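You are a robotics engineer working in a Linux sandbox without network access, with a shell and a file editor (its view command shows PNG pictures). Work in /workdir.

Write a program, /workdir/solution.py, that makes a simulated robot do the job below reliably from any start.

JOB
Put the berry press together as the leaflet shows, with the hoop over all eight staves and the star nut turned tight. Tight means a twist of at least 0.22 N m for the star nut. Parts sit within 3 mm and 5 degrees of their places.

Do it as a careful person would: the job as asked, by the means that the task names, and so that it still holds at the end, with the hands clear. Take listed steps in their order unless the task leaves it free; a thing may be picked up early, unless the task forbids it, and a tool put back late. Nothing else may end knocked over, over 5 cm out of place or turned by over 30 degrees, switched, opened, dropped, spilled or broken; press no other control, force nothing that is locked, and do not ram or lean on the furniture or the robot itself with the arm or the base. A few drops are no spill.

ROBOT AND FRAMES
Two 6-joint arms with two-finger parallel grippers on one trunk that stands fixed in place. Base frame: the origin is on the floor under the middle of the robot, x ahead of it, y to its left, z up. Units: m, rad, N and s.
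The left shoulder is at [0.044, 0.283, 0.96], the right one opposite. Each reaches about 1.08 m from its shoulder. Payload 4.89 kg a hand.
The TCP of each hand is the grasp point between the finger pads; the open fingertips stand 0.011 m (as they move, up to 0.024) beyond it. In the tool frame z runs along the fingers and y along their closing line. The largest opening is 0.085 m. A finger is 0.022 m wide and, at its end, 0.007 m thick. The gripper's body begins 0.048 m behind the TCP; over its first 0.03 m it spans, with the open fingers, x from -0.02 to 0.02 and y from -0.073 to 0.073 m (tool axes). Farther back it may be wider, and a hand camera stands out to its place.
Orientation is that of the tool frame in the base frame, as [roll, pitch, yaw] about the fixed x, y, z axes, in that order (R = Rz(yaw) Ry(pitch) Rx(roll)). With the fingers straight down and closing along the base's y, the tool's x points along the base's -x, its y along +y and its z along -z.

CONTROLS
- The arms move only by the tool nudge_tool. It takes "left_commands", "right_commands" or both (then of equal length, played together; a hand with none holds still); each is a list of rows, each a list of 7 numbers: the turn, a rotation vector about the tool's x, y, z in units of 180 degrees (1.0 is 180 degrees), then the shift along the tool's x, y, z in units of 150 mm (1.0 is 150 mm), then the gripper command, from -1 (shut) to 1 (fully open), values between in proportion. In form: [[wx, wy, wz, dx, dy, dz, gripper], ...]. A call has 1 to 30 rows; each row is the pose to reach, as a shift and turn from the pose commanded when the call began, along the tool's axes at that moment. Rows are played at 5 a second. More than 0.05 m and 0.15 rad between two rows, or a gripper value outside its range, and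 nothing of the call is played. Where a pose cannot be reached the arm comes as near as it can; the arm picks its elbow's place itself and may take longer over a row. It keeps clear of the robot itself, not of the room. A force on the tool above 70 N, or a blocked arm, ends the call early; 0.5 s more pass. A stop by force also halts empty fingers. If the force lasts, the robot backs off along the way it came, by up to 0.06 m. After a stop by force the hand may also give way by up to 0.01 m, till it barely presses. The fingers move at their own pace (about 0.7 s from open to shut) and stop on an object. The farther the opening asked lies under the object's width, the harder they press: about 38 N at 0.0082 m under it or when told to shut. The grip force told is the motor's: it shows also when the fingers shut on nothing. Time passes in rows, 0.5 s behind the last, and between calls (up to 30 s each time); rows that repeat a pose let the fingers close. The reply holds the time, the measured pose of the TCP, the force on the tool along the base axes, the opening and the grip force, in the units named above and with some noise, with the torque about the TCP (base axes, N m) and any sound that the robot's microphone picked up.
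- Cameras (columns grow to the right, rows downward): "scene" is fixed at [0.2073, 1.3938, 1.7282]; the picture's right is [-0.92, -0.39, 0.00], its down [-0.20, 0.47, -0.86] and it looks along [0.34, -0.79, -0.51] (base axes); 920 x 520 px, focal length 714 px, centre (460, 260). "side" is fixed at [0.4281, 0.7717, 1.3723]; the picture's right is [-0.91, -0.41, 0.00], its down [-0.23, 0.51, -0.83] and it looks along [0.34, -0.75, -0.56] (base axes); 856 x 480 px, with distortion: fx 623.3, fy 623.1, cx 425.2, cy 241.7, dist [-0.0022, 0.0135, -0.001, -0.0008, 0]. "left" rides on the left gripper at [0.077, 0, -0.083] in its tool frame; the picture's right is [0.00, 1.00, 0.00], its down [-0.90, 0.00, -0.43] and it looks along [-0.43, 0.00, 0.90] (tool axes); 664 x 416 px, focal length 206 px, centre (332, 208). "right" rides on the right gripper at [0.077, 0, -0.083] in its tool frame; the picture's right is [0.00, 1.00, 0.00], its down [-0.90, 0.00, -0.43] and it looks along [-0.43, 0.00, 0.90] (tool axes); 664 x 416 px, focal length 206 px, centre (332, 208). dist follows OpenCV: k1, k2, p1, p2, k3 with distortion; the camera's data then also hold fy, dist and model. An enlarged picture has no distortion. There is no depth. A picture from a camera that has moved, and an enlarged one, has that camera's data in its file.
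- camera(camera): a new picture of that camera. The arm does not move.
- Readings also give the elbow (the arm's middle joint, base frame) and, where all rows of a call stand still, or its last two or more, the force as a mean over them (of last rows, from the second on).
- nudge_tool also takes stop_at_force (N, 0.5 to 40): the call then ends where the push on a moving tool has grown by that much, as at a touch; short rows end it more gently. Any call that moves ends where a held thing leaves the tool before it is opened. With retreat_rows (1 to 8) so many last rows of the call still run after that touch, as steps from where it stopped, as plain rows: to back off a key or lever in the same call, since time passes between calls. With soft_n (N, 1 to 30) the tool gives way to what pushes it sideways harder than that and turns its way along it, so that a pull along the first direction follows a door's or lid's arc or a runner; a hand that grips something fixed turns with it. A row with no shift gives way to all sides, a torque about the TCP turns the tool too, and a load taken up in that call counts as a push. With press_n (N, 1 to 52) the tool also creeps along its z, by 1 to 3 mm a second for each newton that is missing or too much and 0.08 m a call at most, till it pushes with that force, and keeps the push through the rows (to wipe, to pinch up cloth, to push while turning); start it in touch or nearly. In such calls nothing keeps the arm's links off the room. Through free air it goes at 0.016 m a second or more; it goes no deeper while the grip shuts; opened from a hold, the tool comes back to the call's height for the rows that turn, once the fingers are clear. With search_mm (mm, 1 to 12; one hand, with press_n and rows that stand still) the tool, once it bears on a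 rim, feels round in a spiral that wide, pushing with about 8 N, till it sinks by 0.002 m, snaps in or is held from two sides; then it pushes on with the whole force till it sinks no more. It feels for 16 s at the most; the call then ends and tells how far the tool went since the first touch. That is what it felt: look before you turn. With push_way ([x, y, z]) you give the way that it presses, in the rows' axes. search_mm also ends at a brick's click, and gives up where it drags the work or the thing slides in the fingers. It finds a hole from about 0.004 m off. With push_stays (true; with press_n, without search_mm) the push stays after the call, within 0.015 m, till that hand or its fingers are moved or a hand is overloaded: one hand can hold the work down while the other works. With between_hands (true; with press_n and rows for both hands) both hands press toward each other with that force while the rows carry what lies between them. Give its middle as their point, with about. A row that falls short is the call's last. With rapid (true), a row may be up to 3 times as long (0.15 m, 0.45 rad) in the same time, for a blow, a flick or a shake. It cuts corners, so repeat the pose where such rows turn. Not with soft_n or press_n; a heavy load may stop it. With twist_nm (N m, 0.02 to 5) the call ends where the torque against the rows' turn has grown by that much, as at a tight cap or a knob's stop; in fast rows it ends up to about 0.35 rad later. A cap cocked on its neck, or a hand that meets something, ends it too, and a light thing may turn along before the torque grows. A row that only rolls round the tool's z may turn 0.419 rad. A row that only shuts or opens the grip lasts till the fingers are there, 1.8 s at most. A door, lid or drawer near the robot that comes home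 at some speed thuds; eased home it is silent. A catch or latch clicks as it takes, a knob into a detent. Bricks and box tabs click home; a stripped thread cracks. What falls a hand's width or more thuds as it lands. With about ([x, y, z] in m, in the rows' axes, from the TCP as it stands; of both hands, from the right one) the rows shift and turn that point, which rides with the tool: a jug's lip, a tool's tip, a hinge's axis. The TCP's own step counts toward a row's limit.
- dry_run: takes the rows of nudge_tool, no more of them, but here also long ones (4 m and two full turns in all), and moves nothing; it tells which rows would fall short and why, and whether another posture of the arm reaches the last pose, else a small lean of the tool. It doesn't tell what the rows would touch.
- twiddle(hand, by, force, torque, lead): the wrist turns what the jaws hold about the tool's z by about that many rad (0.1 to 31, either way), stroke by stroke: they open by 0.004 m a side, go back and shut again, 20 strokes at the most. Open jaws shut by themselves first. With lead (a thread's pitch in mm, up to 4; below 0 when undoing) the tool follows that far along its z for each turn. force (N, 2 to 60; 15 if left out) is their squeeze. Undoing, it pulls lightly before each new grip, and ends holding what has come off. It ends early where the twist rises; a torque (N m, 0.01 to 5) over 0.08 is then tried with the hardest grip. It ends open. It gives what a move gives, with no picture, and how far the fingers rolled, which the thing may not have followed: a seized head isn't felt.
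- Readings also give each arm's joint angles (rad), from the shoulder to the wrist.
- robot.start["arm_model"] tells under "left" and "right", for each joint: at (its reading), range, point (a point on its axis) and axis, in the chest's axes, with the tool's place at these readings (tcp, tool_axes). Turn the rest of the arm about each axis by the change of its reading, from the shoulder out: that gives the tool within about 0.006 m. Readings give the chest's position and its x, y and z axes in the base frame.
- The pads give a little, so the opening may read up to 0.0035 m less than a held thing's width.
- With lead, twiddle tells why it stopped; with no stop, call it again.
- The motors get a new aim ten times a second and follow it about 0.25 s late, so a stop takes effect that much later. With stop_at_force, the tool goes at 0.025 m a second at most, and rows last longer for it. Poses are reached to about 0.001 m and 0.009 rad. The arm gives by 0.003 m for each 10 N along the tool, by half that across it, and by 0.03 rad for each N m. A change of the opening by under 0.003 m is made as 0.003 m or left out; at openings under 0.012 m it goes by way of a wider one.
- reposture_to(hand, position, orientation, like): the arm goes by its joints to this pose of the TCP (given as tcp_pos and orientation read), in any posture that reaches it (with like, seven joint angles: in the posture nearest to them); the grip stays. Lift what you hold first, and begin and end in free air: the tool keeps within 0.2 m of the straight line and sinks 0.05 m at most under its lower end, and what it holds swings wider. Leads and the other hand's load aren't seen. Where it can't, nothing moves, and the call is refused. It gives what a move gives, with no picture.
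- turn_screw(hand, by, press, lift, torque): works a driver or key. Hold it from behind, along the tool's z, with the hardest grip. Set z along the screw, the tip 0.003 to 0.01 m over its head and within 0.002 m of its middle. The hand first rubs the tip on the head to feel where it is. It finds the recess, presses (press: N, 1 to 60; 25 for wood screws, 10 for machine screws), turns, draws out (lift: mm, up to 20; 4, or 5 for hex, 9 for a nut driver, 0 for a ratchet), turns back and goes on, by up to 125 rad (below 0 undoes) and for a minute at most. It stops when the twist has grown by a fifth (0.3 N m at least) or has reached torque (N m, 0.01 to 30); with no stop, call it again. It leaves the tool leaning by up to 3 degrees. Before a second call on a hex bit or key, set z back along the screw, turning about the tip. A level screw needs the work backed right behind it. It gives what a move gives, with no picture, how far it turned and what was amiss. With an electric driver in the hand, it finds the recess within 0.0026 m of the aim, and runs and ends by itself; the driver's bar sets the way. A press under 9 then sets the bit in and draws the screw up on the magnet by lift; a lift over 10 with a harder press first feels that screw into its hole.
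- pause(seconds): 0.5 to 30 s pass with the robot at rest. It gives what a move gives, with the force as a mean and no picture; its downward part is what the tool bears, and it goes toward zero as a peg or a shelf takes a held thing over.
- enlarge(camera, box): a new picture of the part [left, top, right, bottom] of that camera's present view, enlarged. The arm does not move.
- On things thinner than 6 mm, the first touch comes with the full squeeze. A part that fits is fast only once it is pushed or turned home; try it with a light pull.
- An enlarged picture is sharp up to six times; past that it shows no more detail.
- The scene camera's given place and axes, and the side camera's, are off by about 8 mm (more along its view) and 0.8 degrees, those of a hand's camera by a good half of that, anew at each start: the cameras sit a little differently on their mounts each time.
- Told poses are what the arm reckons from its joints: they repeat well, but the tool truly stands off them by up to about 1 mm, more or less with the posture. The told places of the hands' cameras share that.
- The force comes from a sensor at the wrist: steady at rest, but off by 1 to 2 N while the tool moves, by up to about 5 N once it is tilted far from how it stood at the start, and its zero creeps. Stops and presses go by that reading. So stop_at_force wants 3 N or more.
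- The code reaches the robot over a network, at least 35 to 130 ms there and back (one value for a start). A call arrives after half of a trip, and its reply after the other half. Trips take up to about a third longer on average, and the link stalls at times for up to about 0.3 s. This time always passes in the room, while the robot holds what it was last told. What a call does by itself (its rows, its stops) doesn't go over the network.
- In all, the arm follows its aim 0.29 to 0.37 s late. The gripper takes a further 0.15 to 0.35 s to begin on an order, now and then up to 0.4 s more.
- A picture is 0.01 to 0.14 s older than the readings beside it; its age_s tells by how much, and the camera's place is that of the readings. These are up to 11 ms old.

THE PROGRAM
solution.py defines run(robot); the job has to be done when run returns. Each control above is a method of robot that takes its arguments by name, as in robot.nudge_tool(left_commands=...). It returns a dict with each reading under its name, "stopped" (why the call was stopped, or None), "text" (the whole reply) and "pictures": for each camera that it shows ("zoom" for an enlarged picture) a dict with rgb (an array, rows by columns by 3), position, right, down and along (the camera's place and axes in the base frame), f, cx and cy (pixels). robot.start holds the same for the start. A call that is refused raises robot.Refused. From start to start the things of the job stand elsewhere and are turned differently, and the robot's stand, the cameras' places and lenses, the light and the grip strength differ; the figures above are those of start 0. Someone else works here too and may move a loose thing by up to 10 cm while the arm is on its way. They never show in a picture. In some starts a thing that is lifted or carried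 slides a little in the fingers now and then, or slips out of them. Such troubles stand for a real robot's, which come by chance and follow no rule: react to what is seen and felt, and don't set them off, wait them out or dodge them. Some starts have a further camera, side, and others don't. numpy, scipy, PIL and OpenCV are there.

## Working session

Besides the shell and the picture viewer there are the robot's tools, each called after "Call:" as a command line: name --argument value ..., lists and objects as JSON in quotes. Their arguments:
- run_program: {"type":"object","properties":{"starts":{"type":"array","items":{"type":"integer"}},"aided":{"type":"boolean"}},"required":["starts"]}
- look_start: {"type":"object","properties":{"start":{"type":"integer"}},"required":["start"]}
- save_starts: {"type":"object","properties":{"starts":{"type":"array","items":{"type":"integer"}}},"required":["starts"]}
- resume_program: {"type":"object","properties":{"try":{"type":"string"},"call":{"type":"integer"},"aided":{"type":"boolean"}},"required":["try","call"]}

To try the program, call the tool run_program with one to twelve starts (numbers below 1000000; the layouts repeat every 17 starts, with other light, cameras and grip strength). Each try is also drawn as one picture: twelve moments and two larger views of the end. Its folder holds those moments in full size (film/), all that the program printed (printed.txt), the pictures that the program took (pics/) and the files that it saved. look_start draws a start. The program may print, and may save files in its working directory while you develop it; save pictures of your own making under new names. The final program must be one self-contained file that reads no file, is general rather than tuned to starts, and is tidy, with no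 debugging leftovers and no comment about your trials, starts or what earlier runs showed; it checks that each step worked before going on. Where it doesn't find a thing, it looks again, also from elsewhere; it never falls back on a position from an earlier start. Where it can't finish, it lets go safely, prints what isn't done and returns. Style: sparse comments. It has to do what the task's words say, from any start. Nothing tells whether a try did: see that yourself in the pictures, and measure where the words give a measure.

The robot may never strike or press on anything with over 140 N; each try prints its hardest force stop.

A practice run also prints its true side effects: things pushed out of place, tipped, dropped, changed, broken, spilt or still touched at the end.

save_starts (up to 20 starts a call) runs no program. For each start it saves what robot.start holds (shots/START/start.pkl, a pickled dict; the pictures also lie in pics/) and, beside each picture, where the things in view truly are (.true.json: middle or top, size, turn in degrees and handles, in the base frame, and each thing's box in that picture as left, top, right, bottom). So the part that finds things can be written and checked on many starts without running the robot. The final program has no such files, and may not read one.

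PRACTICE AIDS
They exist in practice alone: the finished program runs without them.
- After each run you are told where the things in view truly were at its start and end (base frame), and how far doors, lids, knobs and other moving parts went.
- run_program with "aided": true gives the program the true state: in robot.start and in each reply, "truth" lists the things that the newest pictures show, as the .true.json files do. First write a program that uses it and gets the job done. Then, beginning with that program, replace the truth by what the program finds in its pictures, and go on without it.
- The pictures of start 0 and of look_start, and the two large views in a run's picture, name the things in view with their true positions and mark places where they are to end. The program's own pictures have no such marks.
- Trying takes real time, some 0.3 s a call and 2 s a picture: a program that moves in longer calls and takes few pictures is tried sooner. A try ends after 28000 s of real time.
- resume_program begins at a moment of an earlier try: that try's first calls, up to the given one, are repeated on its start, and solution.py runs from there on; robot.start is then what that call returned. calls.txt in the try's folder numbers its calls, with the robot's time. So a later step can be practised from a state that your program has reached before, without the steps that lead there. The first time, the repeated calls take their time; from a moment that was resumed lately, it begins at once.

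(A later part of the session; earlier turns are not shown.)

```bash
cd /workdir && cat src/3_vision.py src/4_parts.py
```

```text
# ------------------------------------------------------------------ vision

# An edge sample is a row: point, tangent, inward direction, kind of contrast.
BRIGHTER, REDDER, ANY = 0, 1, 2
CONTRAST = np.array([[1, 1, 1], [2, -1, -1], [0, 0, 0]], np.float32)


def segment(a, b, inward, contrast, count):
    a, b = np.array(a, float), np.array(b, float)
    t = (np.arange(count)[:, None] + 1) / (count + 1)
    return np.c_[a + (b - a) * t, np.tile(np.r_[(b - a) / norm(b - a), inward, contrast], (count, 1))]


def circle(radius, z, inward, contrast, count=60, first=0.0, last=2 * np.pi):
    angle = np.linspace(first, last, count, endpoint=False)
    c, s, o = np.cos(angle), np.sin(angle), np.zeros(count)
    return np.c_[radius * c, radius * s, o + z, -s, c, o, inward * c, inward * s, o, o + contrast]


def placed(edges, frame):
    return np.c_[frame.out(edges[:, :3]), edges[:, 3:6] @ frame.R.T, edges[:, 6:9] @ frame.R.T, edges[:, 9]]


def corners(centre, half):
    return np.asarray(centre) + np.array(list(itertools.product((-1, 1), repeat=3))) * half


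class View:
    """A picture of a hand's camera, with the pose of the hand that took it."""

    def __init__(self, picture, hand):
        self.hand, self.tool, self.width = hand, hand.tool, hand.width
        self.f, self.centre = picture['f'], np.array([picture['cx'], picture['cy']])
        self.rgb = cv2.GaussianBlur(picture['rgb'].astype(np.float32), (0, 0), 0.7)
        self.size = np.array(self.rgb.shape[1::-1])
        self.classes, self.screens = None, []

    @property
    def camera(self):
        return self.tool * self.hand.mount

    def pixels(self, points, camera=None):
        q = (camera or self.camera).into(points)
        return q[..., :2] / np.maximum(q[..., 2:], 1e-3) * self.f + self.centre

    def sample(self, image, uv, outside=cv2.BORDER_REPLICATE):
        uv = (uv - 0.5).clip(-9, 9999).astype(np.float32)
        return cv2.remap(image, uv[..., 0], uv[..., 1], cv2.INTER_LINEAR, borderMode=outside)

    def shows(self, points):
        """Which points are in the picture, and not behind the fingers or the screens (frame, boxes)."""
        uv = self.pixels(points)
        shown = (uv > 3).all(1) & (uv < self.size - 3).all(1)
        for frame, boxes in [(self.tool, gripper_boxes(self.width)), *self.screens]:
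            eye = frame.into(self.camera.p)
            ray = frame.into(points) - eye
            hits = (boxes[:, :, None] - eye) / np.where(abs(ray) < 1e-9, 1e-9, ray)
            enter, leave = hits.min(1).max(2), hits.max(1).min(2)
            shown &= ~((enter < leave) & (enter < 1) & (leave > 0)).any(0)
        return shown

    def colour(self, name):
        """A mask of the pixels of this colour, judged against the table's teal."""
        if self.classes is None:
            log = np.log(self.rgb + 4)
            a, b, light = log[..., 0] - log[..., 1], log[..., 2] - log[..., 1], log[..., 1]
            teal = (a < -0.19) & (abs(b) < 0.25) & (light > 3.7)
            if teal.mean() > 0.03:
                self.hand.teal = [float(np.median(c[teal])) for c in (a, b, light)]
            a, b, light = (c - t for c, t in zip((a, b, light), self.hand.teal))
            hue, chroma = np.arctan2(b, a - 0.33) / DEG, np.hypot(a - 0.33, b)
            self.classes = {
                'table': (abs(a) < 0.16) & (abs(b) < 0.13),
                'red': (chroma > 0.2) & (hue > -28) & (hue < 25),
                'wood': (chroma > 0.17) & (hue > -64) & (hue <= -28),
                'brass': (chroma > 0.3) & (hue > -125) & (hue <= -64),
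                'pale': (chroma < 0.16) & (light > -0.3),
                'black': (chroma < 0.17) & (light <= -0.3)}
        return self.classes[name].astype(np.float32)

    def share(self, name, points):
        """How much of what shows at these points has this colour."""
        points = points[self.shows(points)]
        if len(points) < 3:
            return np.nan
        return float(self.sample(self.colour(name), self.pixels(points)[None]).mean())

    def edges_near(self, edges, reach):
        """For edge samples: the nearest strong edge, its normal, and a weight."""
        uv = self.pixels(edges[:, :3])
        along = self.pixels(edges[:, :3] + 1e-4 * edges[:, 3:6]) - uv
        along /= np.linalg.norm(along, axis=1)[:, None] + 1e-9
        normal = along[:, ::-1] * [-1, 1]
        normal[((self.pixels(edges[:, :3] + 1e-4 * edges[:, 6:9]) - uv) * normal).sum(1) < 0] *= -1
        steps = np.arange(-reach - 1.5, reach + 1.51, 0.5)
        profile = sum(self.sample(self.rgb, (uv + k * along)[:, None] + steps[:, None] * normal[:, None])
                      for k in (-2, -1, 0, 1, 2)) / 5
        slope, steps = profile[:, 2:] - profile[:, :-2], steps[1:-1]
        kind = edges[:, 9].astype(int)
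        edge = np.where((kind == ANY)[:, None], 1.7 * np.linalg.norm(slope, axis=2),
                        (slope * CONTRAST[kind][:, None]).sum(2))
        inner = edge[:, 1:-1]
        peak = (inner >= edge[:, :-2]) & (inner > edge[:, 2:]) & (inner > 5)
        score = peak * np.sqrt(inner.clip(0)) * np.exp(-0.5 * (steps[1:-1] / reach) ** 2)
        row, best = np.arange(len(edges)), score.argmax(1) + 1
        a, b, c = (edge[row, best + k] for k in (-1, 0, 1))
        offset = steps[best] + (0.25 * (a - c) / np.minimum(a - 2 * b + c, -1e-6)).clip(-0.5, 0.5)
        return uv + offset[:, None] * normal, normal, peak.any(1) * (b / 15).clip(0, 1)


def fit(views, model, frame, doubt, reaches=(3, 2, 1.2, 0.7, 0.5), calibrate=False, pivot=np.zeros(3)):
    """Fit model(eye in the thing's frame) -> edges to the views.

    doubt is the prior spread of the shifts and turns along the thing's own axes (about pivot),
    reaches (mm) how far edges are sought in each round. With calibrate, the camera's
    mount is fitted too. Returns the pose and the share of edges that agree with it.
    """
    hand, first = views[0].hand, frame
    spread = np.r_[doubt, [0.005] * 3 + [0.012] * 3 if calibrate else np.zeros(6)]
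    free = np.flatnonzero(spread)
    x = np.zeros(12)
    x[6:] = np.r_[CAMERA.into(hand.mount.p), rotvec(CAMERA.R.T @ hand.mount.R)]

    def poses(x):
        return first * Frame(x[:3]).turned(x[3:6], pivot + x[:3]), CAMERA * Frame(x[6:9], turn(x[9:]))

    for reach in reaches:
        matches = []
        for view in views:
            edges = model(frame.into(view.camera.p))
            edges = edges[view.shows(frame.out(edges[:, :3]))]
            if len(edges) >= 12:
                scale = view.f * MM / np.median(view.camera.into(frame.out(edges[:, :3]))[:, 2])
                found = view.edges_near(placed(edges, frame), max(reach * scale, 2))
                matches.append((view, edges[:, :3], scale, *found))
        if not matches:
            return frame, 0.0

        def misses(x):
            pose, mount = poses(x)
            return np.concatenate([((view.pixels(pose.out(points), view.tool * mount) - uv) * normal).sum(1) / scale
                                   for view, points, scale, uv, normal, _ in matches])

        strength = np.concatenate([m[5] for m in matches])
        for _ in range(5):
            miss = misses(x)
            slopes = np.array([(misses(x + 1e-5 * np.eye(12)[k]) - miss) / 1e-5 for k in free]).T
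            weight = strength / (1 + (miss / (reach / 3)) ** 2) / 0.5 ** 2
            x[free] -= np.linalg.solve(slopes.T @ (slopes * weight[:, None]) + np.diag(spread[free] ** -2),
                                       slopes.T @ (weight * miss) + x[free] / spread[free] ** 2)
        frame, mount = poses(x)
        if calibrate:
            hand.mount = mount
    return frame, float(np.mean((abs(misses(x)) < 0.5) & (strength > 0)))


def best_fit(view, kind, guesses, doubt, reaches):
    return max((fit([view], kind.edges, guess, doubt, reaches) for guess in guesses), key=lambda found: found[1])


class Chart:
    """A view laid out on level planes, to look for shapes of known size."""

    def __init__(self, view, centre, half, cell=0.002):
        self.view, self.cell = view, cell
        steps = [c + np.arange(-half, half, cell) for c in centre[:2]]
        self.x, self.y = np.meshgrid(*steps, indexing='ij')
        rows, columns = np.mgrid[0:view.size[1]:4, 0:view.size[0]:4]
        rays = np.stack([(columns - view.centre[0]) / view.f, (rows - view.centre[1]) / view.f,
                         np.ones(rows.shape)], -1)
        free = view.shows(view.camera.out(0.2 * rays.reshape(-1, 3))).reshape(rows.shape)
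        self.free = cv2.erode(cv2.resize(free.astype(np.float32), tuple(view.size.tolist())), np.ones((3, 3)))

    def layer(self, colour, z):
        """The colour's mask (or, for None, what the view shows) on the plane at this height."""
        points = np.stack([self.x, self.y, np.full(self.x.shape, z)], -1)
        mask = self.free if colour is None else self.free * self.view.colour(colour)
        steep = np.hypot(self.x - self.view.camera.p[0], self.y - self.view.camera.p[1]) < 2.2 * (
            self.view.camera.p[2] - z)
        return steep * self.view.sample(mask, self.view.pixels(points), cv2.BORDER_CONSTANT)

    def offsets(self, size):
        steps = np.arange(-int(size / self.cell) - 1, int(size / self.cell) + 2) * self.cell
        return np.meshgrid(steps, steps, indexing='ij')

    def mean(self, layer, shape):
        return cv2.filter2D(layer, -1, (shape / shape.sum()).astype(np.float32), borderType=cv2.BORDER_CONSTANT)

    def ring(self, layer, inner, outer):
        radius = np.hypot(*self.offsets(outer))
        return self.mean(layer, (radius >= inner) & (radius <= outer))

    def patch(self, layer, yaw, half_x, half_y, ahead=0.0, left=0.0):
        x, y = self.offsets(np.hypot(half_x + abs(ahead), half_y + abs(left)))
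        c, s = np.cos(yaw), np.sin(yaw)
        inside = np.minimum(half_x - abs(c * x + s * y - ahead), half_y - abs(c * y - s * x - left))
        return self.mean(layer, (inside / self.cell + 0.5).clip(0, 1))

    def index(self, x, y):
        return abs(self.x[:, 0] - x).argmin(), abs(self.y[0] - y).argmin()

    def peaks(self, score, least, apart, most=4):
        found, score = [], cv2.GaussianBlur(score, (0, 0), 0.8)
        while len(found) < most and score.max() > least:
            at = np.unravel_index(score.argmax(), score.shape)
            near = np.hypot(self.x - self.x[at], self.y - self.y[at]) < apart
            top = near & (score > score[at] - 0.02)
            found.append((float(score[at]), self.x[top].mean(), self.y[top].mean()))
            score[near] = 0
        return found


# ------------------------------------------------------------------ the parts

PAN_FLOOR, SOCKET_TOP, SPINDLE_TOP = 0.040, 0.058, 0.198
SOCKET_RADIUS, RACK_FLOOR, RACK_TOP = 0.0559, 0.005, 0.025


class Thing:
    """A part and where it is believed to be."""

    def __init__(self, kind, frame, score=1.0):
        self.kind, self.frame, self.score, self.seated = kind, frame, score, False

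    def blocks(self):
        return self.kind.blocks(self.frame)

    def outline(self):
        return self.frame.out(self.kind.outline)


def likes(frame, symmetry):
    """The poses that a part of this symmetry cannot be told from."""
    return [frame * upright([0, 0, 0], 2 * np.pi * k / symmetry) for k in range(symmetry)]


class Pan:
    """Its origin is on the table under the spindle; the spout points along -x."""

    name = 'press pan'

    def __init__(self):
        z = SOCKET_TOP
        socket = [segment([0.0641, -0.021, z], [0.0641, 0.021, z], [-1, 0, 0], BRIGHTER, 10),
                  segment([0.0601, -0.018, z], [0.0601, 0.018, z], [1, 0, 0], BRIGHTER, 10),
                  segment([0.0516, -0.013, z], [0.0516, 0.013, z], [-1, 0, 0], BRIGHTER, 7),
                  segment([0.0485, -0.013, z], [0.0485, 0.013, z], [1, 0, 0], BRIGHTER, 7)]
        for s in (-1, 1):
            socket += [segment([0.054, s * 0.02125, z], [0.064, s * 0.02125, z], [0, -s, 0], BRIGHTER, 3),
                       segment([0.051, s * 0.01815, z], [0.060, s * 0.01815, z], [0, s, 0], BRIGHTER, 3)]
        arc = (120, -165 * DEG, 165 * DEG)
        self.rim = circle(0.0895, 0.0542, -1, REDDER, *arc)
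        self.walls = np.vstack([self.rim, circle(0.0864, 0.0542, 1, BRIGHTER, *arc)]
                               + [placed(np.vstack(socket), upright([0, 0, 0], k * np.pi / 4)) for k in range(8)])
        self.outline = circle(0.095, 0.054, 1, ANY, 16)[:, :3]

    def edges(self, eye):
        return self.walls

    def blocks(self, frame):
        x, y, z = frame.p
        return [Block(x, y, z + PAN_FLOOR, 0.09), Block(x, y, z + SOCKET_TOP, 0.09, bore=0.048),
                Block(x, y, z + SPINDLE_TOP, 0.006),
                Block(*frame.out([-0.1, 0, 0])[:2], z + 0.054, 0.002, 0.012, 0.018, frame.yaw)]

    def spot(self, chart, heights):
        """The best place for a red disc of the pan's size, and its score."""
        best = (0.0, None)
        for z in heights:
            red = chart.layer('red', z + 0.054)
            score = chart.ring(red, 0.02, 0.088) - chart.ring(red, 0.092, 0.105)
            for value, x, y in chart.peaks(score, best[0], 0.15, 1):
                best = (value, np.array([x, y, z]))
        return best


class Stave:
    """Its origin is the middle of its foot; x runs through its thickness."""

    name, colour, symmetry = 'oak stave', 'wood', 2
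    half = np.array([0.004, 0.018, 0.045])
    height, width, play, level, lean = 0.090, 0.008, 0.014, 0.082, 30 * DEG
    outline = corners(0.045 * UP, half + 0.004)
    boxes = outline[None, [0, -1]] * 0.5 + corners(0.045 * UP, half)[None, [0, -1]] * 0.5
    balls = np.array([(0, y, z, 0.005) for y in (-0.013, 0, 0.013) for z in np.linspace(0.005, 0.085, 9)])

    def edges(self, eye):
        middle, rounding, edges = self.half[2] * UP, 0.001, []
        for k, count in enumerate((7, 14, 24)):
            along = np.eye(3)[k]
            for signs in itertools.product((-1, 1), repeat=2):
                out = np.insert(signs, k, 0)
                facing = (out * (eye - middle) > self.half).sum()
                if facing:
                    core = middle + out * (self.half - rounding)
                    normal = out if facing == 2 else np.cross(along, eye - core)
                    point = core + rounding * np.sign(normal @ out) * normal / norm(normal)
                    edges.append(segment(point - along * self.half, point + along * self.half, -out, ANY, count))
        return np.vstack(edges)

    def above_rack(self, eye):
        edges = self.edges(eye)
        return edges[edges[:, 2] > RACK_TOP + 0.005]

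    def blocks(self, frame):
        x, y, z = frame.p
        return [Block(x, y, z + self.height, 0, 0.004, 0.018, frame.yaw)]

    def holds(self, lean):
        return [pinch(self.level * UP, np.pi / 2, lean, self.width)]

    def spots(self, charts, table):
        """Places where all charts show wood over a standing stave's whole height."""
        hull = np.mean([chart.layer('wood', table + z) for chart in charts
                        for z in np.linspace(0.03, 0.092, 6)], 0) ** 4
        chart, yaws = charts[0], np.arange(0, np.pi, 7.5 * DEG)
        scores = np.array([chart.patch(hull, yaw, 0.004, 0.018) * 1.5 - chart.patch(hull, yaw, 0.012, 0.026) * 1.5
                           for yaw in yaws])
        return [(value, upright([x, y, table + RACK_FLOOR], yaws[scores[(slice(None), *chart.index(x, y))].argmax()]))
                for value, x, y in chart.peaks(scores.max(0), 0.25, 0.03, 8)]


class Disc:
    """A kind of round part. Its origin is the middle of its underside.

    tiers: (radius, bottom, top) from below; face: (inner, outer, height) of its widest top face;
    hold: (distance from the axis, height, width) of the pinch.
    """

    def __init__(self, name, colour, tiers, bore, face, hold, lean, count=1, lobes=0):
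        self.name, self.colour, self.count = name, colour, count
        self.lobes, self.symmetry = lobes, lobes or 36
        self.tiers, self.face = np.array(tiers) * MM, np.array(face) * MM
        self.bore, self.lean = bore * MM, lean * DEG
        self.offset, self.level, self.width = np.array(hold) * MM
        self.play, self.rounding = 0.018, 0.001
        self.spread = circle(self.face[:2].mean(), self.face[2], 1, ANY, 16)[:, :3]
        self.radius, self.height = self.tiers[:, 0].max(), self.tiers[-1, 2]
        self.outline = np.vstack([circle(radius + 0.004, z, 1, ANY, 12)[:, :3]
                                  for radius, *levels in self.tiers for z in levels])
        balls = []
        for radius, bottom, top in self.tiers:
            size = max(min(top - bottom, radius) / 2, 0.003)
            for z in np.linspace(bottom + size, top - size, max(1, int((top - bottom) / size / 2))):
                balls += [(*p, size) for p in circle(radius - size, z, 1, ANY, 8 + int(radius / 0.004))[:, :3]]
        self.balls = np.array(balls)
        self.boxes = np.array([[[-r * a, -r * b, bottom], [r * a, r * b, top]] for r, bottom, top in self.tiers
                               for a, b in ((1, 0.4), (0.75, 0.75), (0.4, 1))])
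        if self.offset:
            self.boxes = self.balls[:, None, :3] + self.balls[:, None, 3:] * [[-0.9], [0.9]]

    def edges(self, eye):
        way, away = np.arctan2(eye[1], eye[0]), np.hypot(*eye[:2])
        edges = [self.lip(eye, self.bore, self.height, -1, 1)]
        for radius, bottom, top in self.tiers:
            edges += [self.lip(eye, radius, top, 1, 1), self.lip(eye, radius, bottom, 1, -1)]
            if away > 1.5 * radius and top - bottom > 0.005:
                for normal in heading(way - np.arccos(radius / away)), heading(way + np.arccos(radius / away)):
                    edges.append(segment(radius * normal + (bottom + MM) * UP, radius * normal + (top - MM) * UP,
                                         -normal, ANY, int((top - bottom) / 0.001)))
        edges = np.vstack(edges)
        ray = eye - edges[:, :3]
        steps = np.arange(0.002, 0.08, 0.002)[:, None, None] * ray / np.linalg.norm(ray, axis=1)[:, None]
        x, y, z = (edges[:, :3] + steps).T
        solid = sum((np.hypot(x, y) < radius - 0.001) & (z > bottom) & (z < top - 0.001)
                    for radius, bottom, top in self.tiers) * (np.hypot(x, y) > self.bore + 0.001)
        edges = edges[~solid.any(1)]
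        if self.lobes:
            x, y = edges[:, :2].T
            bump = np.cos(self.lobes * np.arctan2(y, x)).clip(0) * (np.hypot(x, y) > 0.9 * self.radius)
            edges[:, :2] *= 1 + 0.058 * bump[:, None]
        return edges

    def lip(self, eye, radius, z, outward, upward):
        """A rounded circular edge, where it is an outline or lies between two faces that show."""
        edges = circle(radius - outward * self.rounding, z - upward * self.rounding, -outward, ANY,
                       int(24 + radius / MM))
        side, ray = -edges[:, 6:9], eye - edges[:, :3]
        facing = np.c_[(side * ray).sum(1), upward * ray[:, 2]]
        normal = np.where((facing > 0).all(1)[:, None], 1.0, abs(facing[:, ::-1]))
        normal *= self.rounding / np.linalg.norm(normal, axis=1)[:, None]
        edges[:, :3] += normal[:, :1] * side + normal[:, 1:] * upward * UP
        return edges[(facing > 0).any(1)]

    def blocks(self, frame):
        return [Block(*frame.p[:2], frame.p[2] + top, radius, bore=self.bore) for radius, _, top in self.tiers]

    def holds(self, lean):
        return [pinch(np.array([0, side, self.level]), 0, lean, self.width) for side in {self.offset, -self.offset}]

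    def spots(self, chart, table):
        """Where the chart shows something like this part standing on the table."""
        inner, outer, z = self.face
        own, known = chart.layer(self.colour, table + z), chart.layer(None, table + z)
        face = chart.ring(own, inner, outer - 0.001)
        around = (outer + 0.002, outer + 0.022)
        bare = chart.ring(chart.layer('table', table + z), *around) / (chart.ring(known, *around) + 0.05)
        score = (face - chart.ring(own, outer + 0.002, outer + 0.009)) * (bare / 0.4).clip(0, 1)
        if self.bore > 0.02:
            score *= 1 - chart.ring(own, 0, inner - 0.005)
        return [(value, upright([x, y, table])) for value, x, y in chart.peaks(score, 0.4, 1.5 * outer)]


PAN, STAVE = Pan(), Stave()
DRAIN = Disc('drain plate', 'pale', [(47, 0, 3), (11.3, 3, 21.5)], 6.5, (14, 47, 3), (0, 21, 22), 40)
HOOP = Disc('hoop', 'pale', [(69.1, 0, 20)], 50.4, (51, 69, 20), (59.2, 16.5, 20), 30)
PLATE = Disc('pressing plate', 'red', [(47, 0, 10), (14, 10, 62)], 6.5, (0, 47, 10), (0, 55, 28), 30)
BLOCK = Disc('oak block', 'wood', [(24.85, 0, 20)], 6.5, (8, 25, 20), (0, 16.5, 50), 30, count=2)
COLLAR = Disc('thrust collar', 'brass', [(16.9, 0, 16)], 6.5, (8, 17, 16), (0, 16, 34), 25)
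NUT = Disc('star nut', 'black', [(12, 0, 12), (25.4, 12, 24)], 6.6, (8, 25, 24), (0, 21, 51), 25, lobes=6)
DISCS = (DRAIN, HOOP, PLATE, BLOCK, COLLAR, NUT)


def leaflet_blocks(chart, table):
    """The leaflet as steps, from the line where it stands on the table."""
    bare, pale = chart.layer('table', table), chart.layer('pale', table)
    best = (0.0, None)
    for yaw in np.arange(-40, 41, 2.5) * DEG:
        score = (chart.patch(bare - pale, yaw, 0.01, 0.21, -0.01) + 2 * chart.patch(pale - bare, yaw, 0.01, 0.21, 0.01)
                 + sum(chart.patch(bare, yaw, 0.01, 0.02, 0.0, side) for side in (-0.235, 0.235)) / 4)
        for value, x, y in chart.peaks(score, best[0], 0.1, 1):
            best = (value, upright([x, y, table], yaw))
    value, foot = best
    if value < 2:
        return []
    return [Block(*foot.out([0.1 + 0.025 * k, 0, 0])[:2], table + 0.047 * (k + 1), 0, 0.1, 0.215, foot.yaw)
            for k in range(6)]
```

```bash
cd /workdir && cat src/5_cell.py
```

```text
# ------------------------------------------------------------------ the workplace

class Cell:
    """What is known of the table, and the ways to look at it."""

    def __init__(self, robot):
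        self.hands = [Hand(robot, 'left'), Hand(robot, 'right')]
        self.pan, self.things, self.fixtures = None, [], []

    @property
    def table(self):
        return self.pan.frame.p[2]

    def blocks(self, *without):
        without += tuple(hand.held for hand in self.hands)
        return self.fixtures + [b for thing in self.things if thing not in without for b in thing.blocks()]

    def loose(self, kind):
        return [thing for thing in self.things if thing.kind is kind and not thing.seated]

    def seated(self, kind):
        return [thing for thing in self.things if thing.kind is kind and thing.seated]

    def nearest_first(self, point):
        return sorted(self.hands, key=lambda hand: norm(hand.base - point))

    # -------------------------------------------------------------- free moves

    def travel(self, hand, goal):
        """Move through free air; False if there is no way or the arm stopped."""
        path = hand.route(goal, self.blocks())
        return path is not None and hand.follow(path)

    def park(self, hand):
        place = hand.base + [0.36, 0.14 * hand.side, 0.16]
        return norm(hand.aim.p - place) < 0.01 or self.travel(
            hand, Frame(place, tool_axes(hand.bearing(place), 10 * DEG)))

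    def go(self, hand, goal):
        for other in self.hands:
            if other is not hand and not self.park(other):
                raise Trouble(f'the {other.name} hand cannot get out of the way')
        return self.travel(hand, goal)

    def vantage(self, hand, target, side=0.0, slant=20.0, distance=0.3):
        """Aim the camera at the target, from as near to this side, slant and distance as it can."""
        grid = np.array(list(itertools.product(range(-5, 6), range(-2, 8), range(-1, 4))))
        yaw = hand.bearing(target) + (side + 15 * grid[:, 0]) * DEG
        tilt = (slant + 5 * grid[:, 1]) * DEG
        ray = np.c_[np.sin(tilt) * np.cos(yaw), np.sin(tilt) * np.sin(yaw), -np.cos(tilt)]
        axes = tool_axes(yaw, tilt - 8 * DEG)
        places = target - (distance + 0.03 * grid[:, 2:]) * ray - axes @ CAMERA.p
        spare, gap = hand.room(np.c_[places, yaw, tilt - 8 * DEG, 0 * yaw], self.blocks())
        usable = [k for k in np.argsort((grid ** 2).sum(1)) if spare[k] > 0.01 and gap[k] > 0.03]
        return any(self.go(hand, Frame(places[k], axes[k])) for k in usable[:3])

    def screen(self, view, thing):
        """Tell the view which other parts may hide this one."""
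        view.screens = [(other.frame, other.kind.boxes) for other in self.things
                        if other not in (thing, self.pan) and norm(other.frame.p - thing.frame.p) < 0.25]
        return view

    # -------------------------------------------------------------- finding things

    def survey(self):
        self.find_pan()
        overviews = []
        for hand in self.hands:
            if not self.vantage(hand, self.pan.frame.p + [-0.08, 0.17 * hand.side, 0], 10 * hand.side, 25, 0.48):
                raise Trouble(f'the {hand.name} hand cannot look over the table')
            overviews.append(hand.look())
            if len(overviews) == 1:
                chart = Chart(overviews[0], self.pan.frame.p + [0.15, 0, 0], 0.5, 0.005)
                self.fixtures = [Block(0, 0, self.table + 0.1, 9)] + leaflet_blocks(chart, self.table)
            self.calibrate(hand)
            if len(overviews) == 1:
                self.find_staves(overviews[0])
        self.fixtures[0] = Block(0, 0, self.table, 9)
        for view in overviews:
            self.scan(view, self.pan.frame.p + [0, 0.25 * view.hand.side, 0], 0.36)

    def find_pan(self):
        for hand, ahead in itertools.product(self.hands, (0.45, 0.35, 0.6)):
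            place = hand.base + [ahead, -0.08 * hand.side, 0.18]
            if not self.go(hand, Frame(place, tool_axes(-0.3 * hand.side, 20 * DEG))):
                continue
            score, spot = PAN.spot(Chart(hand.look(), [0.7, 0], 0.5, 0.005), np.arange(0.55, 0.95, 0.01))
            if score < 0.5:
                continue
            self.fixtures = [Block(0, 0, spot[2] + SPINDLE_TOP, 9)]
            if not self.vantage(hand, spot + SOCKET_TOP * UP, slant=10, distance=0.33):
                continue
            chart = Chart(hand.look(), spot, 0.2)
            score, spot = PAN.spot(chart, spot[2] + np.arange(-0.06, 0.061, 0.005))
            if score < 0.6:
                continue
            offsets = chart.x - spot[0] + 1j * (chart.y - spot[1])
            spout = (chart.layer('red', spot[2] + 0.05) * offsets)[abs(abs(offsets) - 0.106) < 0.006].sum()
            frame = upright(spot, np.angle(-spout))
            view = hand.look(frame.out(PAN.outline))
            frame, _ = fit([view], lambda eye: PAN.rim, frame, [0.01, 0.01, 0.02, 0, 0, 0], (10, 6, 3, 1.5))
            frame, quality = best_fit(view, PAN, [upright(frame.p, frame.yaw + k * 5 * DEG) for k in range(-4, 5)],
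                                      [0.002] * 3 + [0, 0, 0.05], (2, 1.2, 0.7))
            if quality > 0.65:
                self.pan = Thing(PAN, frame)
                self.things = [self.pan]
                return
        raise Trouble('the press pan was not found')

    def calibrate(self, hand):
        """Measure the pan and the camera's mount together."""
        stands = ((0, -70, 40, 0.22), (0.11, 0, 10, 0.25), (0, 0, 50, 0.2), (-0.11, 0, 10, 0.25), (0, 70, 40, 0.22))
        for _ in range(2):
            views = [hand.look(self.pan.outline()) for aside, *stand in stands
                     if self.vantage(hand, self.pan.frame.p + [0, aside, SOCKET_TOP], *stand)]
            if len(views) < 3:
                continue
            frame, _ = fit(views, lambda eye: PAN.rim, self.pan.frame, [0.01] * 3 + [0] * 3, (12, 6, 3, 1.5), True)
            frame, quality = fit(views, PAN.edges, frame, [0.01] * 3 + [0, 0, 0.05], (2, 1.2, 0.7, 0.5), True)
            if quality > 0.75:
                self.pan.frame = frame
                return
            hand.mount = CAMERA
        raise Trouble(f'the {hand.name} camera could not be calibrated')

    def find_staves(self, overview):
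        hand, chart = overview.hand, Chart(overview, self.pan.frame.p, 0.45, 0.005)
        wood = chart.ring(chart.layer('wood', self.table + 0.06), 0, 0.09)
        for _, x, y in chart.peaks(wood * chart.ring(chart.layer('table', self.table), 0.14, 0.18), 0.01, 0.15, 2):
            centre = np.array([x, y, self.table + 0.05])
            views = [hand.look(corners(centre, [0.11, 0.09, 0.045])) for side in (50, 0, -60)
                     if self.vantage(hand, centre, side, 20, 0.3)]
            spots = STAVE.spots([Chart(view, centre, 0.16) for view in views], self.table) if views else []
            if len(spots) == 8:
                staves = [Thing(STAVE, frame) for _, frame in spots]
                self.things += staves
                for stave in staves:
                    stave.frame, stave.score = fit([self.screen(view, stave) for view in views], STAVE.above_rack,
                                                   stave.frame, [0.003, 0.003, 0.0003, 0, 0, 0.1])
                self.fixtures += [Block(*s.frame.p[:2], self.table + RACK_TOP, 0.005, 0.004, 0.018, s.frame.yaw)
                                  for s in staves]
                return
        raise Trouble('the eight staves were not found')

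    def scan(self, view, centre, half):
        """Bring the places of the loose round parts up to date with this view."""
        chart = Chart(view, centre, half)
        taken = self.fixtures[1:] + self.pan.blocks()
        for kind in DISCS:
            seen = [Thing(kind, frame, score) for score, frame in kind.spots(chart, self.table)
                    if clearance(np.array([[*frame.p, 0.8 * kind.radius]]), taken) > 0]
            for old in self.loose(kind):
                again = [new for new in seen if norm(new.frame.p - old.frame.p) < kind.radius]
                covered = abs(old.frame.p - centre)[:2].max() < half - kind.radius
                if again or (covered and view.share('table', old.frame.out(kind.spread)) > 0.8):
                    self.things.remove(old)
            self.things += seen
            for surplus in sorted(self.loose(kind), key=lambda t: -t.score)[kind.count - len(self.seated(kind)):]:
                self.things.remove(surplus)

    def locate(self, kind):
        """Find a loose round part of this kind and measure its place from above."""
        sweep = [self.pan.frame.p + [x, y, 0] for y in (-0.22, 0.22, -0.45, 0.45, 0) for x in (-0.1, 0.1)]
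        for attempt in range(3 + len(sweep)):
            known = sorted(self.loose(kind), key=lambda t: -t.score)
            if not known and not sweep:
                break
            centre = known[0].frame.p if known else sweep.pop(0)
            for hand in self.nearest_first(centre):
                if self.vantage(hand, centre, 0, 20, 0.27 if known else 0.36):
                    break
            else:
                continue
            self.scan(hand.look(), centre, 0.2)
            for thing in sorted(self.loose(kind), key=lambda t: norm(t.frame.p - centre))[:1]:
                if norm(thing.frame.p - centre) < 0.06:
                    view = self.screen(hand.look(thing.outline()), thing)
                    guesses = likes(thing.frame, 4 * kind.lobes)[:4] or [thing.frame]
                    thing.frame, quality = best_fit(view, kind, guesses, [0.005, 0.005, 0.0003, 0, 0, 0.02 * kind.lobes],
                                                    (6, 3, 2, 1.2, 0.7))
                    if quality > 0.45:
                        return thing
                    self.things.remove(thing)
        raise Trouble(f'the {kind.name} was not found')
```

```bash
cd /workdir && cat src/6_job.py; cat dev/wrap.py dev/t_full.py res.sh mk.sh tr.sh
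```

```text
# ------------------------------------------------------------------ the job

Plan = namedtuple('Plan', 'merit hand thing frame hold')
PITCH, TIGHT = 0.00175, 0.36


class Job(Cell):

    # -------------------------------------------------------------- planning

    def rate(self, hand, tool, rise, blocks, width):
        """The merit of going straight down to this pose from so high above; below 0 if it won't do."""
        spare, gap = hand.leeway([tool, tool.moved(rise * UP)], blocks, width, NO_LOAD)
        if spare < 0.003 or gap < 0.001:
            return -1.0
        twist = wrap(hand.waypoint(tool)[3] - hand.bearing(tool.p))
        return 2 + min(spare, 0.03) / 0.03 + 2 * min(gap, 0.02) / 0.02 - 0.4 * abs(twist)

    def best_seat(self, hand, kind, hold, seat, rise):
        """The merit and the turn of the seat that suits this hold best."""
        blocks, seats = self.blocks()[1:], likes(seat, 2 if kind is STAVE else 36)
        merits = np.array([self.rate(hand, turned * hold, rise, blocks, kind.width + 0.008) for turned in seats])
        return merits.max(), seats[merits.argmax()]

    def plan(self, things, seat, rise):
        """The hand, part and hold that suit both the picking and the placing."""
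        kind = things[0].kind
        for extra in (0, 5, 10):
            plans = []
            for hand, hold in itertools.product(self.hands, kind.holds(kind.lean + extra * DEG)):
                placing = self.best_seat(hand, kind, hold, seat, rise)[0]
                for thing in things if placing > 0 else ():
                    blocks = self.blocks(thing)[1:]
                    for frame in likes(thing.frame, kind.symmetry):
                        picking = self.rate(hand, frame * hold, 0.06, blocks, kind.width + kind.play)
                        if picking > 0:
                            plans.append(Plan(picking + placing - 3 * abs(frame.p[1] - hand.base[1])
                                              - self.in_shade(thing, frame * hold), hand, thing, frame, hold))
            if plans:
                return max(plans, key=lambda plan: plan.merit)
        raise Trouble(f'no hand can bring the {kind.name} to its place')

    def in_shade(self, thing, tool):
        """Whether a stave stands between the camera and the thing."""
        between = 0.4 * thing.frame.p + 0.6 * (tool * CAMERA).p
        return any(norm((other.frame.p - between)[:2]) < 0.02 for other in self.loose(STAVE) if other is not thing)

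    # -------------------------------------------------------------- handling

    def pick(self, plan):
        hand, thing, kind = plan.hand, plan.thing, plan.thing.kind
        thing.frame = plan.frame
        hand.opening = min(kind.width + kind.play, OPEN)
        if not self.go(hand, (thing.frame * plan.hold).moved(0.045 * UP)):
            raise Mishap(f'the way to the {kind.name} was blocked')
        view = self.screen(hand.look(thing.outline()), thing)
        if kind is STAVE:
            frame, quality = fit([view], kind.above_rack, thing.frame, [0.002, 0.0003, 0.0005, 0, 0, 0.005])
        else:
            frame, quality = fit([view], kind.edges, thing.frame, [0.002, 0.002, 0.0005, 0, 0, 0.01 * kind.lobes])
        if quality < 0.5:
            raise Mishap(f'the {kind.name} was no longer where it had been seen')
        thing.frame, tool = frame, frame * plan.hold
        if not (hand.line(tool.moved(0.025 * UP)) and hand.line(tool, 0.005, stop_at_force=8)):
            raise Mishap(f'the fingers met something on their way to the {kind.name}')
        hand.jaws(0)
        if abs(hand.width - kind.width) > 0.004:
            raise Mishap(f'the fingers missed the {kind.name}')
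        grip, centred = hand.tool.inverse() * frame, plan.hold.inverse()
        hand.held, hand.grip = thing, Frame([grip.p[0], centred.p[1], grip.p[2]], centred.R)
        hand.shift(0.03 * UP, 0.01)

    def check_held(self, hand):
        if hand.width < hand.held.kind.width - 0.005:
            raise Mishap(f'the {hand.held.kind.name} slipped out of the fingers')

    def measure_held(self, hand):
        """Measure how the part sits in the fingers."""
        self.check_held(hand)
        thing, kind = hand.held, hand.held.kind
        thing.frame = hand.tool * hand.grip
        view = self.screen(hand.look(thing.outline()), thing)
        if kind is STAVE:
            doubt = [0.001, 0.001, 0.002, 0.01, 0.01, 0.003]
        else:
            doubt = [0.002, 0.001, 0.002, 0.01, 0.03, 0.02 * kind.lobes]
        thing.frame, quality = fit([view], kind.edges, thing.frame, doubt, pivot=kind.level * UP)
        hand.grip = hand.tool.inverse() * thing.frame

    def measure_pan(self, hand):
        view = self.screen(hand.look(self.pan.outline()), self.pan)
        frame, _ = fit([view], lambda eye: PAN.rim, self.pan.frame, [0.002, 0.002, 0.0005, 0, 0, 0], (4, 2, 1))
        frame, quality = fit([view], PAN.edges, frame, [0.001] * 3 + [0, 0, 0.005], (1.2, 0.7, 0.5))
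        if quality < 0.5:
            raise Mishap('the pan was no longer where it had been seen')
        self.pan.frame = frame

    def bring(self, hand, seat, height):
        """The tool pose that holds the part so high above its seat, which is given in the pan's frame."""
        return (self.pan.frame * seat).moved(height * UP) * hand.grip.inverse()

    def lower(self, hand, mouth, level):
        """Lower the held part past the mouth to its level, feeling for the way where it sticks."""
        def height():
            return (hand.tool * hand.grip).p[2] - self.table

        stages = [(mouth + 0.003, 0.005), (max(mouth - 0.01, level + 0.002), 0.0015), (level + 0.004, 0.005), (level - 0.003, 0.001)]
        for search in (2, 3, 4, 0):
            for goal, step in stages:
                if height() > goal + 0.002 and not hand.shift((goal - height()) * UP, step, stop_at_force=7):
                    break
            self.check_held(hand)
            if height() > level + 0.0025:
                self.measure_held(hand)
            if height() < level + 0.0025:
                return
            if search:
                hand.send([hand.aim] * 3, press_n=8, search_mm=search, push_way=(-UP @ hand.aim.R).tolist())
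        raise Mishap(f'the {hand.held.kind.name} would not go down to its seat')

    def release(self, hand):
        thing = hand.held
        thing.frame, hand.held = hand.tool * hand.grip, None
        hand.jaws(thing.kind.width + 0.008)

    def confirm(self, hand, thing, seat):
        """See that the part sits where it belongs."""
        view = self.screen(hand.look(thing.outline()), thing)
        frame, quality = fit([view], thing.kind.edges, thing.frame, [0.001, 0.001, 0.002, 0.01, 0.01, 0.003])
        thing.frame, thing.seated = self.pan.frame * seat, True

    # -------------------------------------------------------------- the steps

    def stack_height(self):
        return PAN_FLOOR + sum(t.kind.height for t in self.things if t.seated and t.kind not in (STAVE, HOOP))

    def set_part(self, kind, socket=None):
        """Fetch one part and lower it into its socket or down the spindle."""
        if kind is STAVE:
            seat = upright([0, 0, 0], socket * np.pi / 4) * Frame([SOCKET_RADIUS, 0, PAN_FLOOR])
            mouth, clear, aside = SOCKET_TOP, SOCKET_TOP, 0.01 * (self.pan.frame * seat).R[:, 0]
        else:
            top = PAN_FLOOR + STAVE.height
            seat = Frame((top - 0.017 if kind is HOOP else self.stack_height()) * UP)
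            mouth, clear, aside = top if kind is HOOP else SPINDLE_TOP, SPINDLE_TOP, 0 * UP
        level = seat.p[2]
        rise = clear + 0.013 - level
        plan = self.plan(self.loose(STAVE) if kind is STAVE else [self.locate(kind)], self.pan.frame * seat, rise)
        hand, thing = plan.hand, plan.thing
        self.pick(plan)
        self.check_held(hand)
        seat = self.pan.frame.inverse() * self.best_seat(hand, kind, plan.hold, self.pan.frame * seat, rise)[1]
        if kind is NUT:
            first, span = self.plan_strokes(hand, plan.hold)
            seat = upright(seat.p, first - self.pan.frame.yaw)
        arrived = self.go(hand, self.bring(hand, seat, rise).moved(aside))
        self.check_held(hand)
        if not arrived:
            raise Mishap(f'the way to the pan was blocked')
        self.measure_held(hand)
        self.measure_pan(hand)
        hand.line(self.bring(hand, seat, rise - 0.01), 0.005)
        if kind is NUT:
            idle = hand.force
            self.lower(hand, mouth, mouth - 0.009)
            return self.screw_down(hand, plan.hold, seat, span, idle)
        self.lower(hand, mouth, level)
        self.release(hand)
        hand.shift(rise * UP)
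        self.confirm(hand, thing, seat)

    def plan_strokes(self, hand, hold):
        """The heading at which the nut's strokes begin, and how far they turn."""
        blocks, seats = self.blocks()[1:], likes(upright(self.pan.frame.out(self.stack_height() * UP)), 36)
        merits = np.array([self.rate(hand, seat * hold, 0.035, blocks, NUT.width + 0.012) for seat in seats])
        for steps, least in ((18, 3.5), (12, 2.5), (6, 0)):
            worst = np.min([np.roll(merits, k) for k in range(steps + 1)], 0)
            if worst.max() > least:
                return seats[worst.argmax()].yaw, steps * 10 * DEG
        raise Trouble('there is no room to turn the star nut')

    def swing(self, hand, angle, lead=0.0, step=0.12, **options):
        """Turn the hand about the spindle."""
        count = int(abs(angle) / step) + 1
        angles = angle * np.minimum(np.arange(1, count + 2) / count, 1)
        return hand.send([hand.aim.turned(a * UP, self.pan.frame.p).moved(lead * a / 2 / np.pi * UP) for a in angles],
                         **options)

    def screw_down(self, hand, hold, seat, span, idle):
        """Turn the nut, stroke by stroke, till it sits on the collar and takes the full twist."""
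        nut, snug = hand.held, False
        hand.shift(-0.0015 * UP)
        for stroke in range(int(9 * 2 * np.pi / span)):
            left, twist = span, 0.0
            while left > DEG and twist < TIGHT:
                angle = min(left, (4 if snug else 30) * DEG)
                self.swing(hand, -angle, PITCH)
                twist, left = hand.twist(idle), left - angle
                snug = snug or twist > 0.12
            hand.rest()
            loaded = hand.torque[2]
            self.release(hand)
            hand.rest()
            idle, twist = hand.force, loaded - hand.torque[2]
            view = hand.look(nut.outline())
            nut.frame, quality = fit([view], NUT.edges, Frame([*self.pan.frame.p[:2], nut.frame.p[2]], nut.frame.R),
                                     [0.0005, 0.0005, 0.002, 0, 0, 0.1])
            above = nut.frame.p[2] - self.table - seat.p[2]
            print('stroke', stroke, f3(above), round(twist, 2), round(quality, 2), snug)
            if twist > TIGHT - 0.06 and above < 0.0025:
                nut.seated = True
                hand.shift(0.04 * UP)
                return
            snug = twist > 0.1
            self.swing(hand, span - left, step=0.14)
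            hand.line(self.pan.frame * seat.moved(above * UP) * hold)
            hand.jaws(0)
            hand.held, hand.grip = nut, hold.inverse()
        raise Trouble('the star nut did not become tight')

    def back_off(self):
        """After a mishap: let go of what is not held, and rise."""
        for hand in self.hands:
            if hand.held is None and hand.opening == 0:
                hand.jaws(hand.width + 0.012)
                hand.shift(0.05 * UP)

    def attempt(self, kind, socket=None):
        for _ in range(4):
            try:
                return self.set_part(kind, socket)
            except Mishap as mishap:
                print(f'{mishap}; trying again')
                if any(hand.held for hand in self.hands):
                    raise
                self.back_off()
        raise Trouble(f'the {kind.name} could not be put in its place')




# ======== development wrapper (not part of the final program)
import pickle, sys, time, traceback
LOG = []
_look = Hand.look
def _logged_look(self, around=None):
    r = self.robot
    class Tap:
        def __getattr__(s, name):
            def call(**kw):
                out = getattr(r, name)(**kw); s.out = out; return out
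            return call
    tap = Tap(); self.robot = tap
    try: view = _look(self, around)
    finally: self.robot = r
    pic = next(iter(tap.out['pictures'].values()))
    view.n = len(LOG)
    LOG.append(dict(jpg=cv2.imencode('.png', pic['rgb'])[1].tobytes(), f=pic['f'], cx=pic['cx'], cy=pic['cy'], hand=self.name,
                    tool=(self.tool.p, self.tool.R), width=self.width, mount=(self.mount.p, self.mount.R), teal=self.teal,
                    caller=sys._getframe(1).f_code.co_name, truth=tap.out.get('truth'), time=self.reply.get('time'), fits=[]))
    return view
Hand.look = _logged_look
_fit = fit
def fit(views, model, frame, *a, **k):
    out, q = _fit(views, model, frame, *a, **k)
    for v in views:
        if hasattr(v, 'n'):
            e = model(out.into(v.camera.p)); pts = out.out(e[:, :3])
            LOG[v.n]['fits'].append(dict(first=(frame.p, frame.R), out=(out.p, out.R), q=q, uv=v.pixels(pts[v.shows(pts)]).astype(np.float32), caller=sys._getframe(1).f_code.co_name, args=(a, k)))
    return out, q
def f3(v, k=1e3): return np.round(np.asarray(v) * k, 1).tolist()
def dump(): pickle.dump(LOG, open('log.pkl', 'wb'))
def state_of(obj):
    if isinstance(obj, Frame): return ('F', obj.p, obj.R)
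    return obj
KINDS = {k.name: k for k in (PAN, STAVE, *DISCS)}
CALLS = [0]
class Counted:
    def __init__(s, r): s.r = r; s.start = r.start; s.Refused = r.Refused
    def __getattr__(s, name):
        def call(**kw):
            out = getattr(s.r, name)(**kw); CALLS[0] += 1
            if 'left_tcp_pos' in out: s.last = out
            if out.get('truth'): s.truth = out['truth']
            return out
        return call
def pack(f): return None if f is None else (f.p.tolist(), f.R.tolist())
def unpack(f): return None if f is None else Frame(*f)
def save_state(c, tag):
    st = dict(calls=CALLS[0], things=[(t.kind.name, pack(t.frame), float(t.score), t.seated) for t in c.things],
              fixtures=[[float(x) for x in b] for b in c.fixtures],
              hands=[dict(base=h.base.tolist(), focal=h.focal, centre=h.centre.tolist(), size=h.size.tolist(), mount=pack(h.mount), teal=list(h.teal),
                          aim=pack(h.aim), opening=float(h.opening), grip=pack(h.grip), held=c.things.index(h.held) if h.held else None) for h in c.hands])
    open(f'state_{tag}.txt', 'w').write(repr(st))
def restore(robot, st):
    c = Job.__new__(Job); CALLS[0] = st['calls']
    c.things = []
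    for name, f, score, seated in st['things']:
        t = Thing(KINDS[name], unpack(f), score); t.seated = seated; c.things.append(t)
    c.pan = c.things[0]; c.fixtures = [Block(*b) for b in st['fixtures']]; c.hands = []
    reply = robot.start if 'left_tcp_pos' in robot.start else robot.pause(seconds=0.5)
    for name, d in zip(('left', 'right'), st['hands']):
        h = Hand.__new__(Hand); h.robot, h.name, h.side = robot, name, 1 if name == 'left' else -1
        h.base, h.focal, h.centre, h.size = np.array(d['base']), d['focal'], np.array(d['centre']), np.array(d['size'])
        h.mount, h.teal, h.aim, h.opening, h.grip = unpack(d['mount']), d['teal'], unpack(d['aim']), d['opening'], unpack(d['grip'])
        h.held = None if d['held'] is None else c.things[d['held']]
        h.dice = np.random.default_rng(0); h.read(reply); c.hands.append(h)
    return c
TRACE = open('trace.txt', 'w')
def trace(*a): print(*a, file=TRACE); TRACE.flush()
_send = Hand.send
def _traced_send(self, frames, **o):
    ok = _send(self, frames, **o)
    fr = sys._getframe(1); names = []
    while fr and len(names) < 2:
        if fr.f_code.co_name not in ('<genexpr>', 'follow', 'line', 'shift', 'travel', 'go', '<lambda>'): names.append(fr.f_code.co_name)
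        fr = fr.f_back
    trace(CALLS[0], self.name[0], '/'.join(names[::-1]), 't', self.reply['time'], 'n', len(frames), 'at', f3(self.tool.p), 'err', f3(self.tool.p - frames[-1].p),
          np.round(rotvec(self.tool.R @ frames[-1].R.T) / DEG, 2).tolist(), 'F', self.force.tolist(), 'T', self.torque.tolist(), 'w', f3(self.width), {k: v for k, v in o.items() if k != 'push_way'} or '', self.stopped or '', '' if ok else 'NOT OK',
          ' | '.join(l for l in self.reply['text'].split('\n') if not l.startswith(('left', 'right', 'time', 'chest', 'truth', 'stopped'))))
    return ok
Hand.send = _traced_send
_fit2 = fit
def fit(views, model, frame, *a, **k):
    out, q = _fit2(views, model, frame, *a, **k)
    d = frame.inverse() * out
    if not sys._getframe(1).f_code.co_name.startswith('<'): trace('   fit', sys._getframe(1).f_code.co_name, [getattr(v, 'n', None) for v in views], 'q %.2f' % q, 'at', f3(out.p), 'moved', f3(d.p), np.round(rotvec(d.R) / DEG, 2).tolist())
    return out, q
def begin(robot):
    robot = Counted(robot)
    return restore(robot, STATE) if 'STATE' in globals() else Job(robot)
def run(robot):
    c = begin(robot)
    steps = [(DRAIN, None)] + [(STAVE, k) for k in (7, 0, 1, 6, 2, 5, 3, 4)] + [(k, None) for k in (HOOP, PLATE, BLOCK, BLOCK, COLLAR, NUT)]
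    try:
        if 'STATE' not in globals():
            c.survey(); save_state(c, 0)
        for n, (kind, socket) in enumerate(steps):
            if n < sum(t.seated for t in c.things): continue
            trace('STEP', n, kind.name, socket)
            c.attempt(kind, socket); save_state(c, n + 1)
        for h in c.hands: c.park(h)
        print('done')
    except Exception:
        traceback.print_exc(file=sys.stdout, limit=-2)
        for h in c.hands: h.look()
    dump()
#!/bin/bash
# ./res.sh RUN TAG test.py : build a solution that resumes from that saved state
cd /workdir; (echo; echo -n "STATE = "; cat runs/$1/state_$2.txt; echo) > /tmp/state.py
./mk.sh dev/wrap.py /tmp/state.py $3; grep -o "'calls': [0-9]*" /tmp/state.py
#!/bin/bash
cd /workdir; cat src/[0-9]*.py "$@" > solution.py; python3 -c "import ast;ast.parse(open('solution.py').read())"
#!/bin/bash
# ./tr.sh RUN PATTERN : compact trace
grep -E "$2" /workdir/runs/$1/trace.txt | sed -E 's/stopped in row ([0-9]+) \((left|right) hand\): /STOP\1 /; s/the force on the tool changed by as much as was asked/force/; s/; the commanded pose now lies on the row.s line, as far along as the tool got//; s/; the commanded pose is now the measured one/ =meas/; s/the (left|right) tool went since the first touch/went/; s/stop_at_force/saf/; s/, /,/g; s/ +/ /g' | cut -c1-${3:-260}
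```

Call:
resume_program --try "011_start0" --call 268

```text
start 0: the program ran to its end; ended at 1234 s after 543 calls; force stops 0; side effects: none; picture: runs/015_start0/film.png
truly, at the start (base frame, m): oak stave middle [0.667, 0.29, 0.79], turned -90.0 degrees; oak stave middle [0.713, 0.29, 0.79], turned -90.0 degrees; oak stave middle [0.759, 0.29, 0.79], turned -90.0 degrees; oak stave middle [0.805, 0.29, 0.79], turned -90.0 degrees; oak stave middle [0.667, 0.22, 0.79], turned -90.0 degrees; oak stave middle [0.713, 0.22, 0.79], turned -90.0 degrees; oak stave middle [0.759, 0.22, 0.79], turned -90.0 degrees; oak stave middle [0.805, 0.22, 0.79], turned -90.0 degrees; drain plate middle [0.584, 0.129, 0.751], turned 10.0 degrees; basket hoop middle [0.857, -0.194, 0.75], turned -98.0 degrees; pressing plate middle [0.903, 0.385, 0.771], turned -136.0 degrees; oak block middle [0.669, -0.128, 0.75], turned 21.0 degrees; oak block middle [0.665, -0.426, 0.75], turned 178.0 degrees; thrust collar middle [0.764, -0.408, 0.748], turned 79.0 degrees; star nut middle [0.652, -0.251, 0.752], turned -138.0 degrees; press pan middle [0.755, 0.05, 0.839], turned -90.0 degrees
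truly, at the end (base frame, m): oak stave middle [0.822, 0.05, 0.825], turned -90.0 degrees; oak stave middle [0.805, 0.01, 0.825], turned 45.0 degrees; oak stave middle [0.805, 0.089, 0.825], turned -45.0 degrees; oak stave middle [0.766, -0.006, 0.825], turned 0.0 degrees; oak stave middle [0.766, 0.106, 0.825], turned 0.0 degrees; oak stave middle [0.726, 0.01, 0.825], turned -45.0 degrees; oak stave middle [0.726, 0.089, 0.825], turned 45.0 degrees; oak stave middle [0.71, 0.05, 0.825], turned -90.0 degrees; drain plate middle [0.766, 0.05, 0.791], turned 4.0 degrees; basket hoop middle [0.765, 0.049, 0.864], turned -77.0 degrees; pressing plate middle [0.766, 0.05, 0.833], turned -167.0 degrees; oak block middle [0.766, 0.05, 0.874], turned 56.0 degrees; oak block middle [0.766, 0.05, 0.894], turned -152.0 degrees; thrust collar middle [0.766, 0.05, 0.912], turned 109.0 degrees; star nut middle [0.766, 0.05, 0.932], turned -67.0 degrees
stroke 0 9.4 0.08 0.83 True
stroke 1 8.5 0.02 0.79 True
stroke 2 7.7 0.02 0.81 True
stroke 3 6.9 0.01 0.79 True
stroke 4 6.2 0.03 0.8 True
stroke 5 5.2 0.05 0.84 True
stroke 6 4.4 0.03 0.8 True
stroke 7 3.5 0.07 0.8 True
stroke 8 2.7 -0.01 0.8 True
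stroke 9 1.9 -0.01 0.8 True
stroke 10 0.9 0.04 0.79 True
stroke 11 0.4 0.02 0.82 True
stroke 12 -0.1 0.26 0.87 True
stroke 13 -0.0 0.39 0.74 True
done
```

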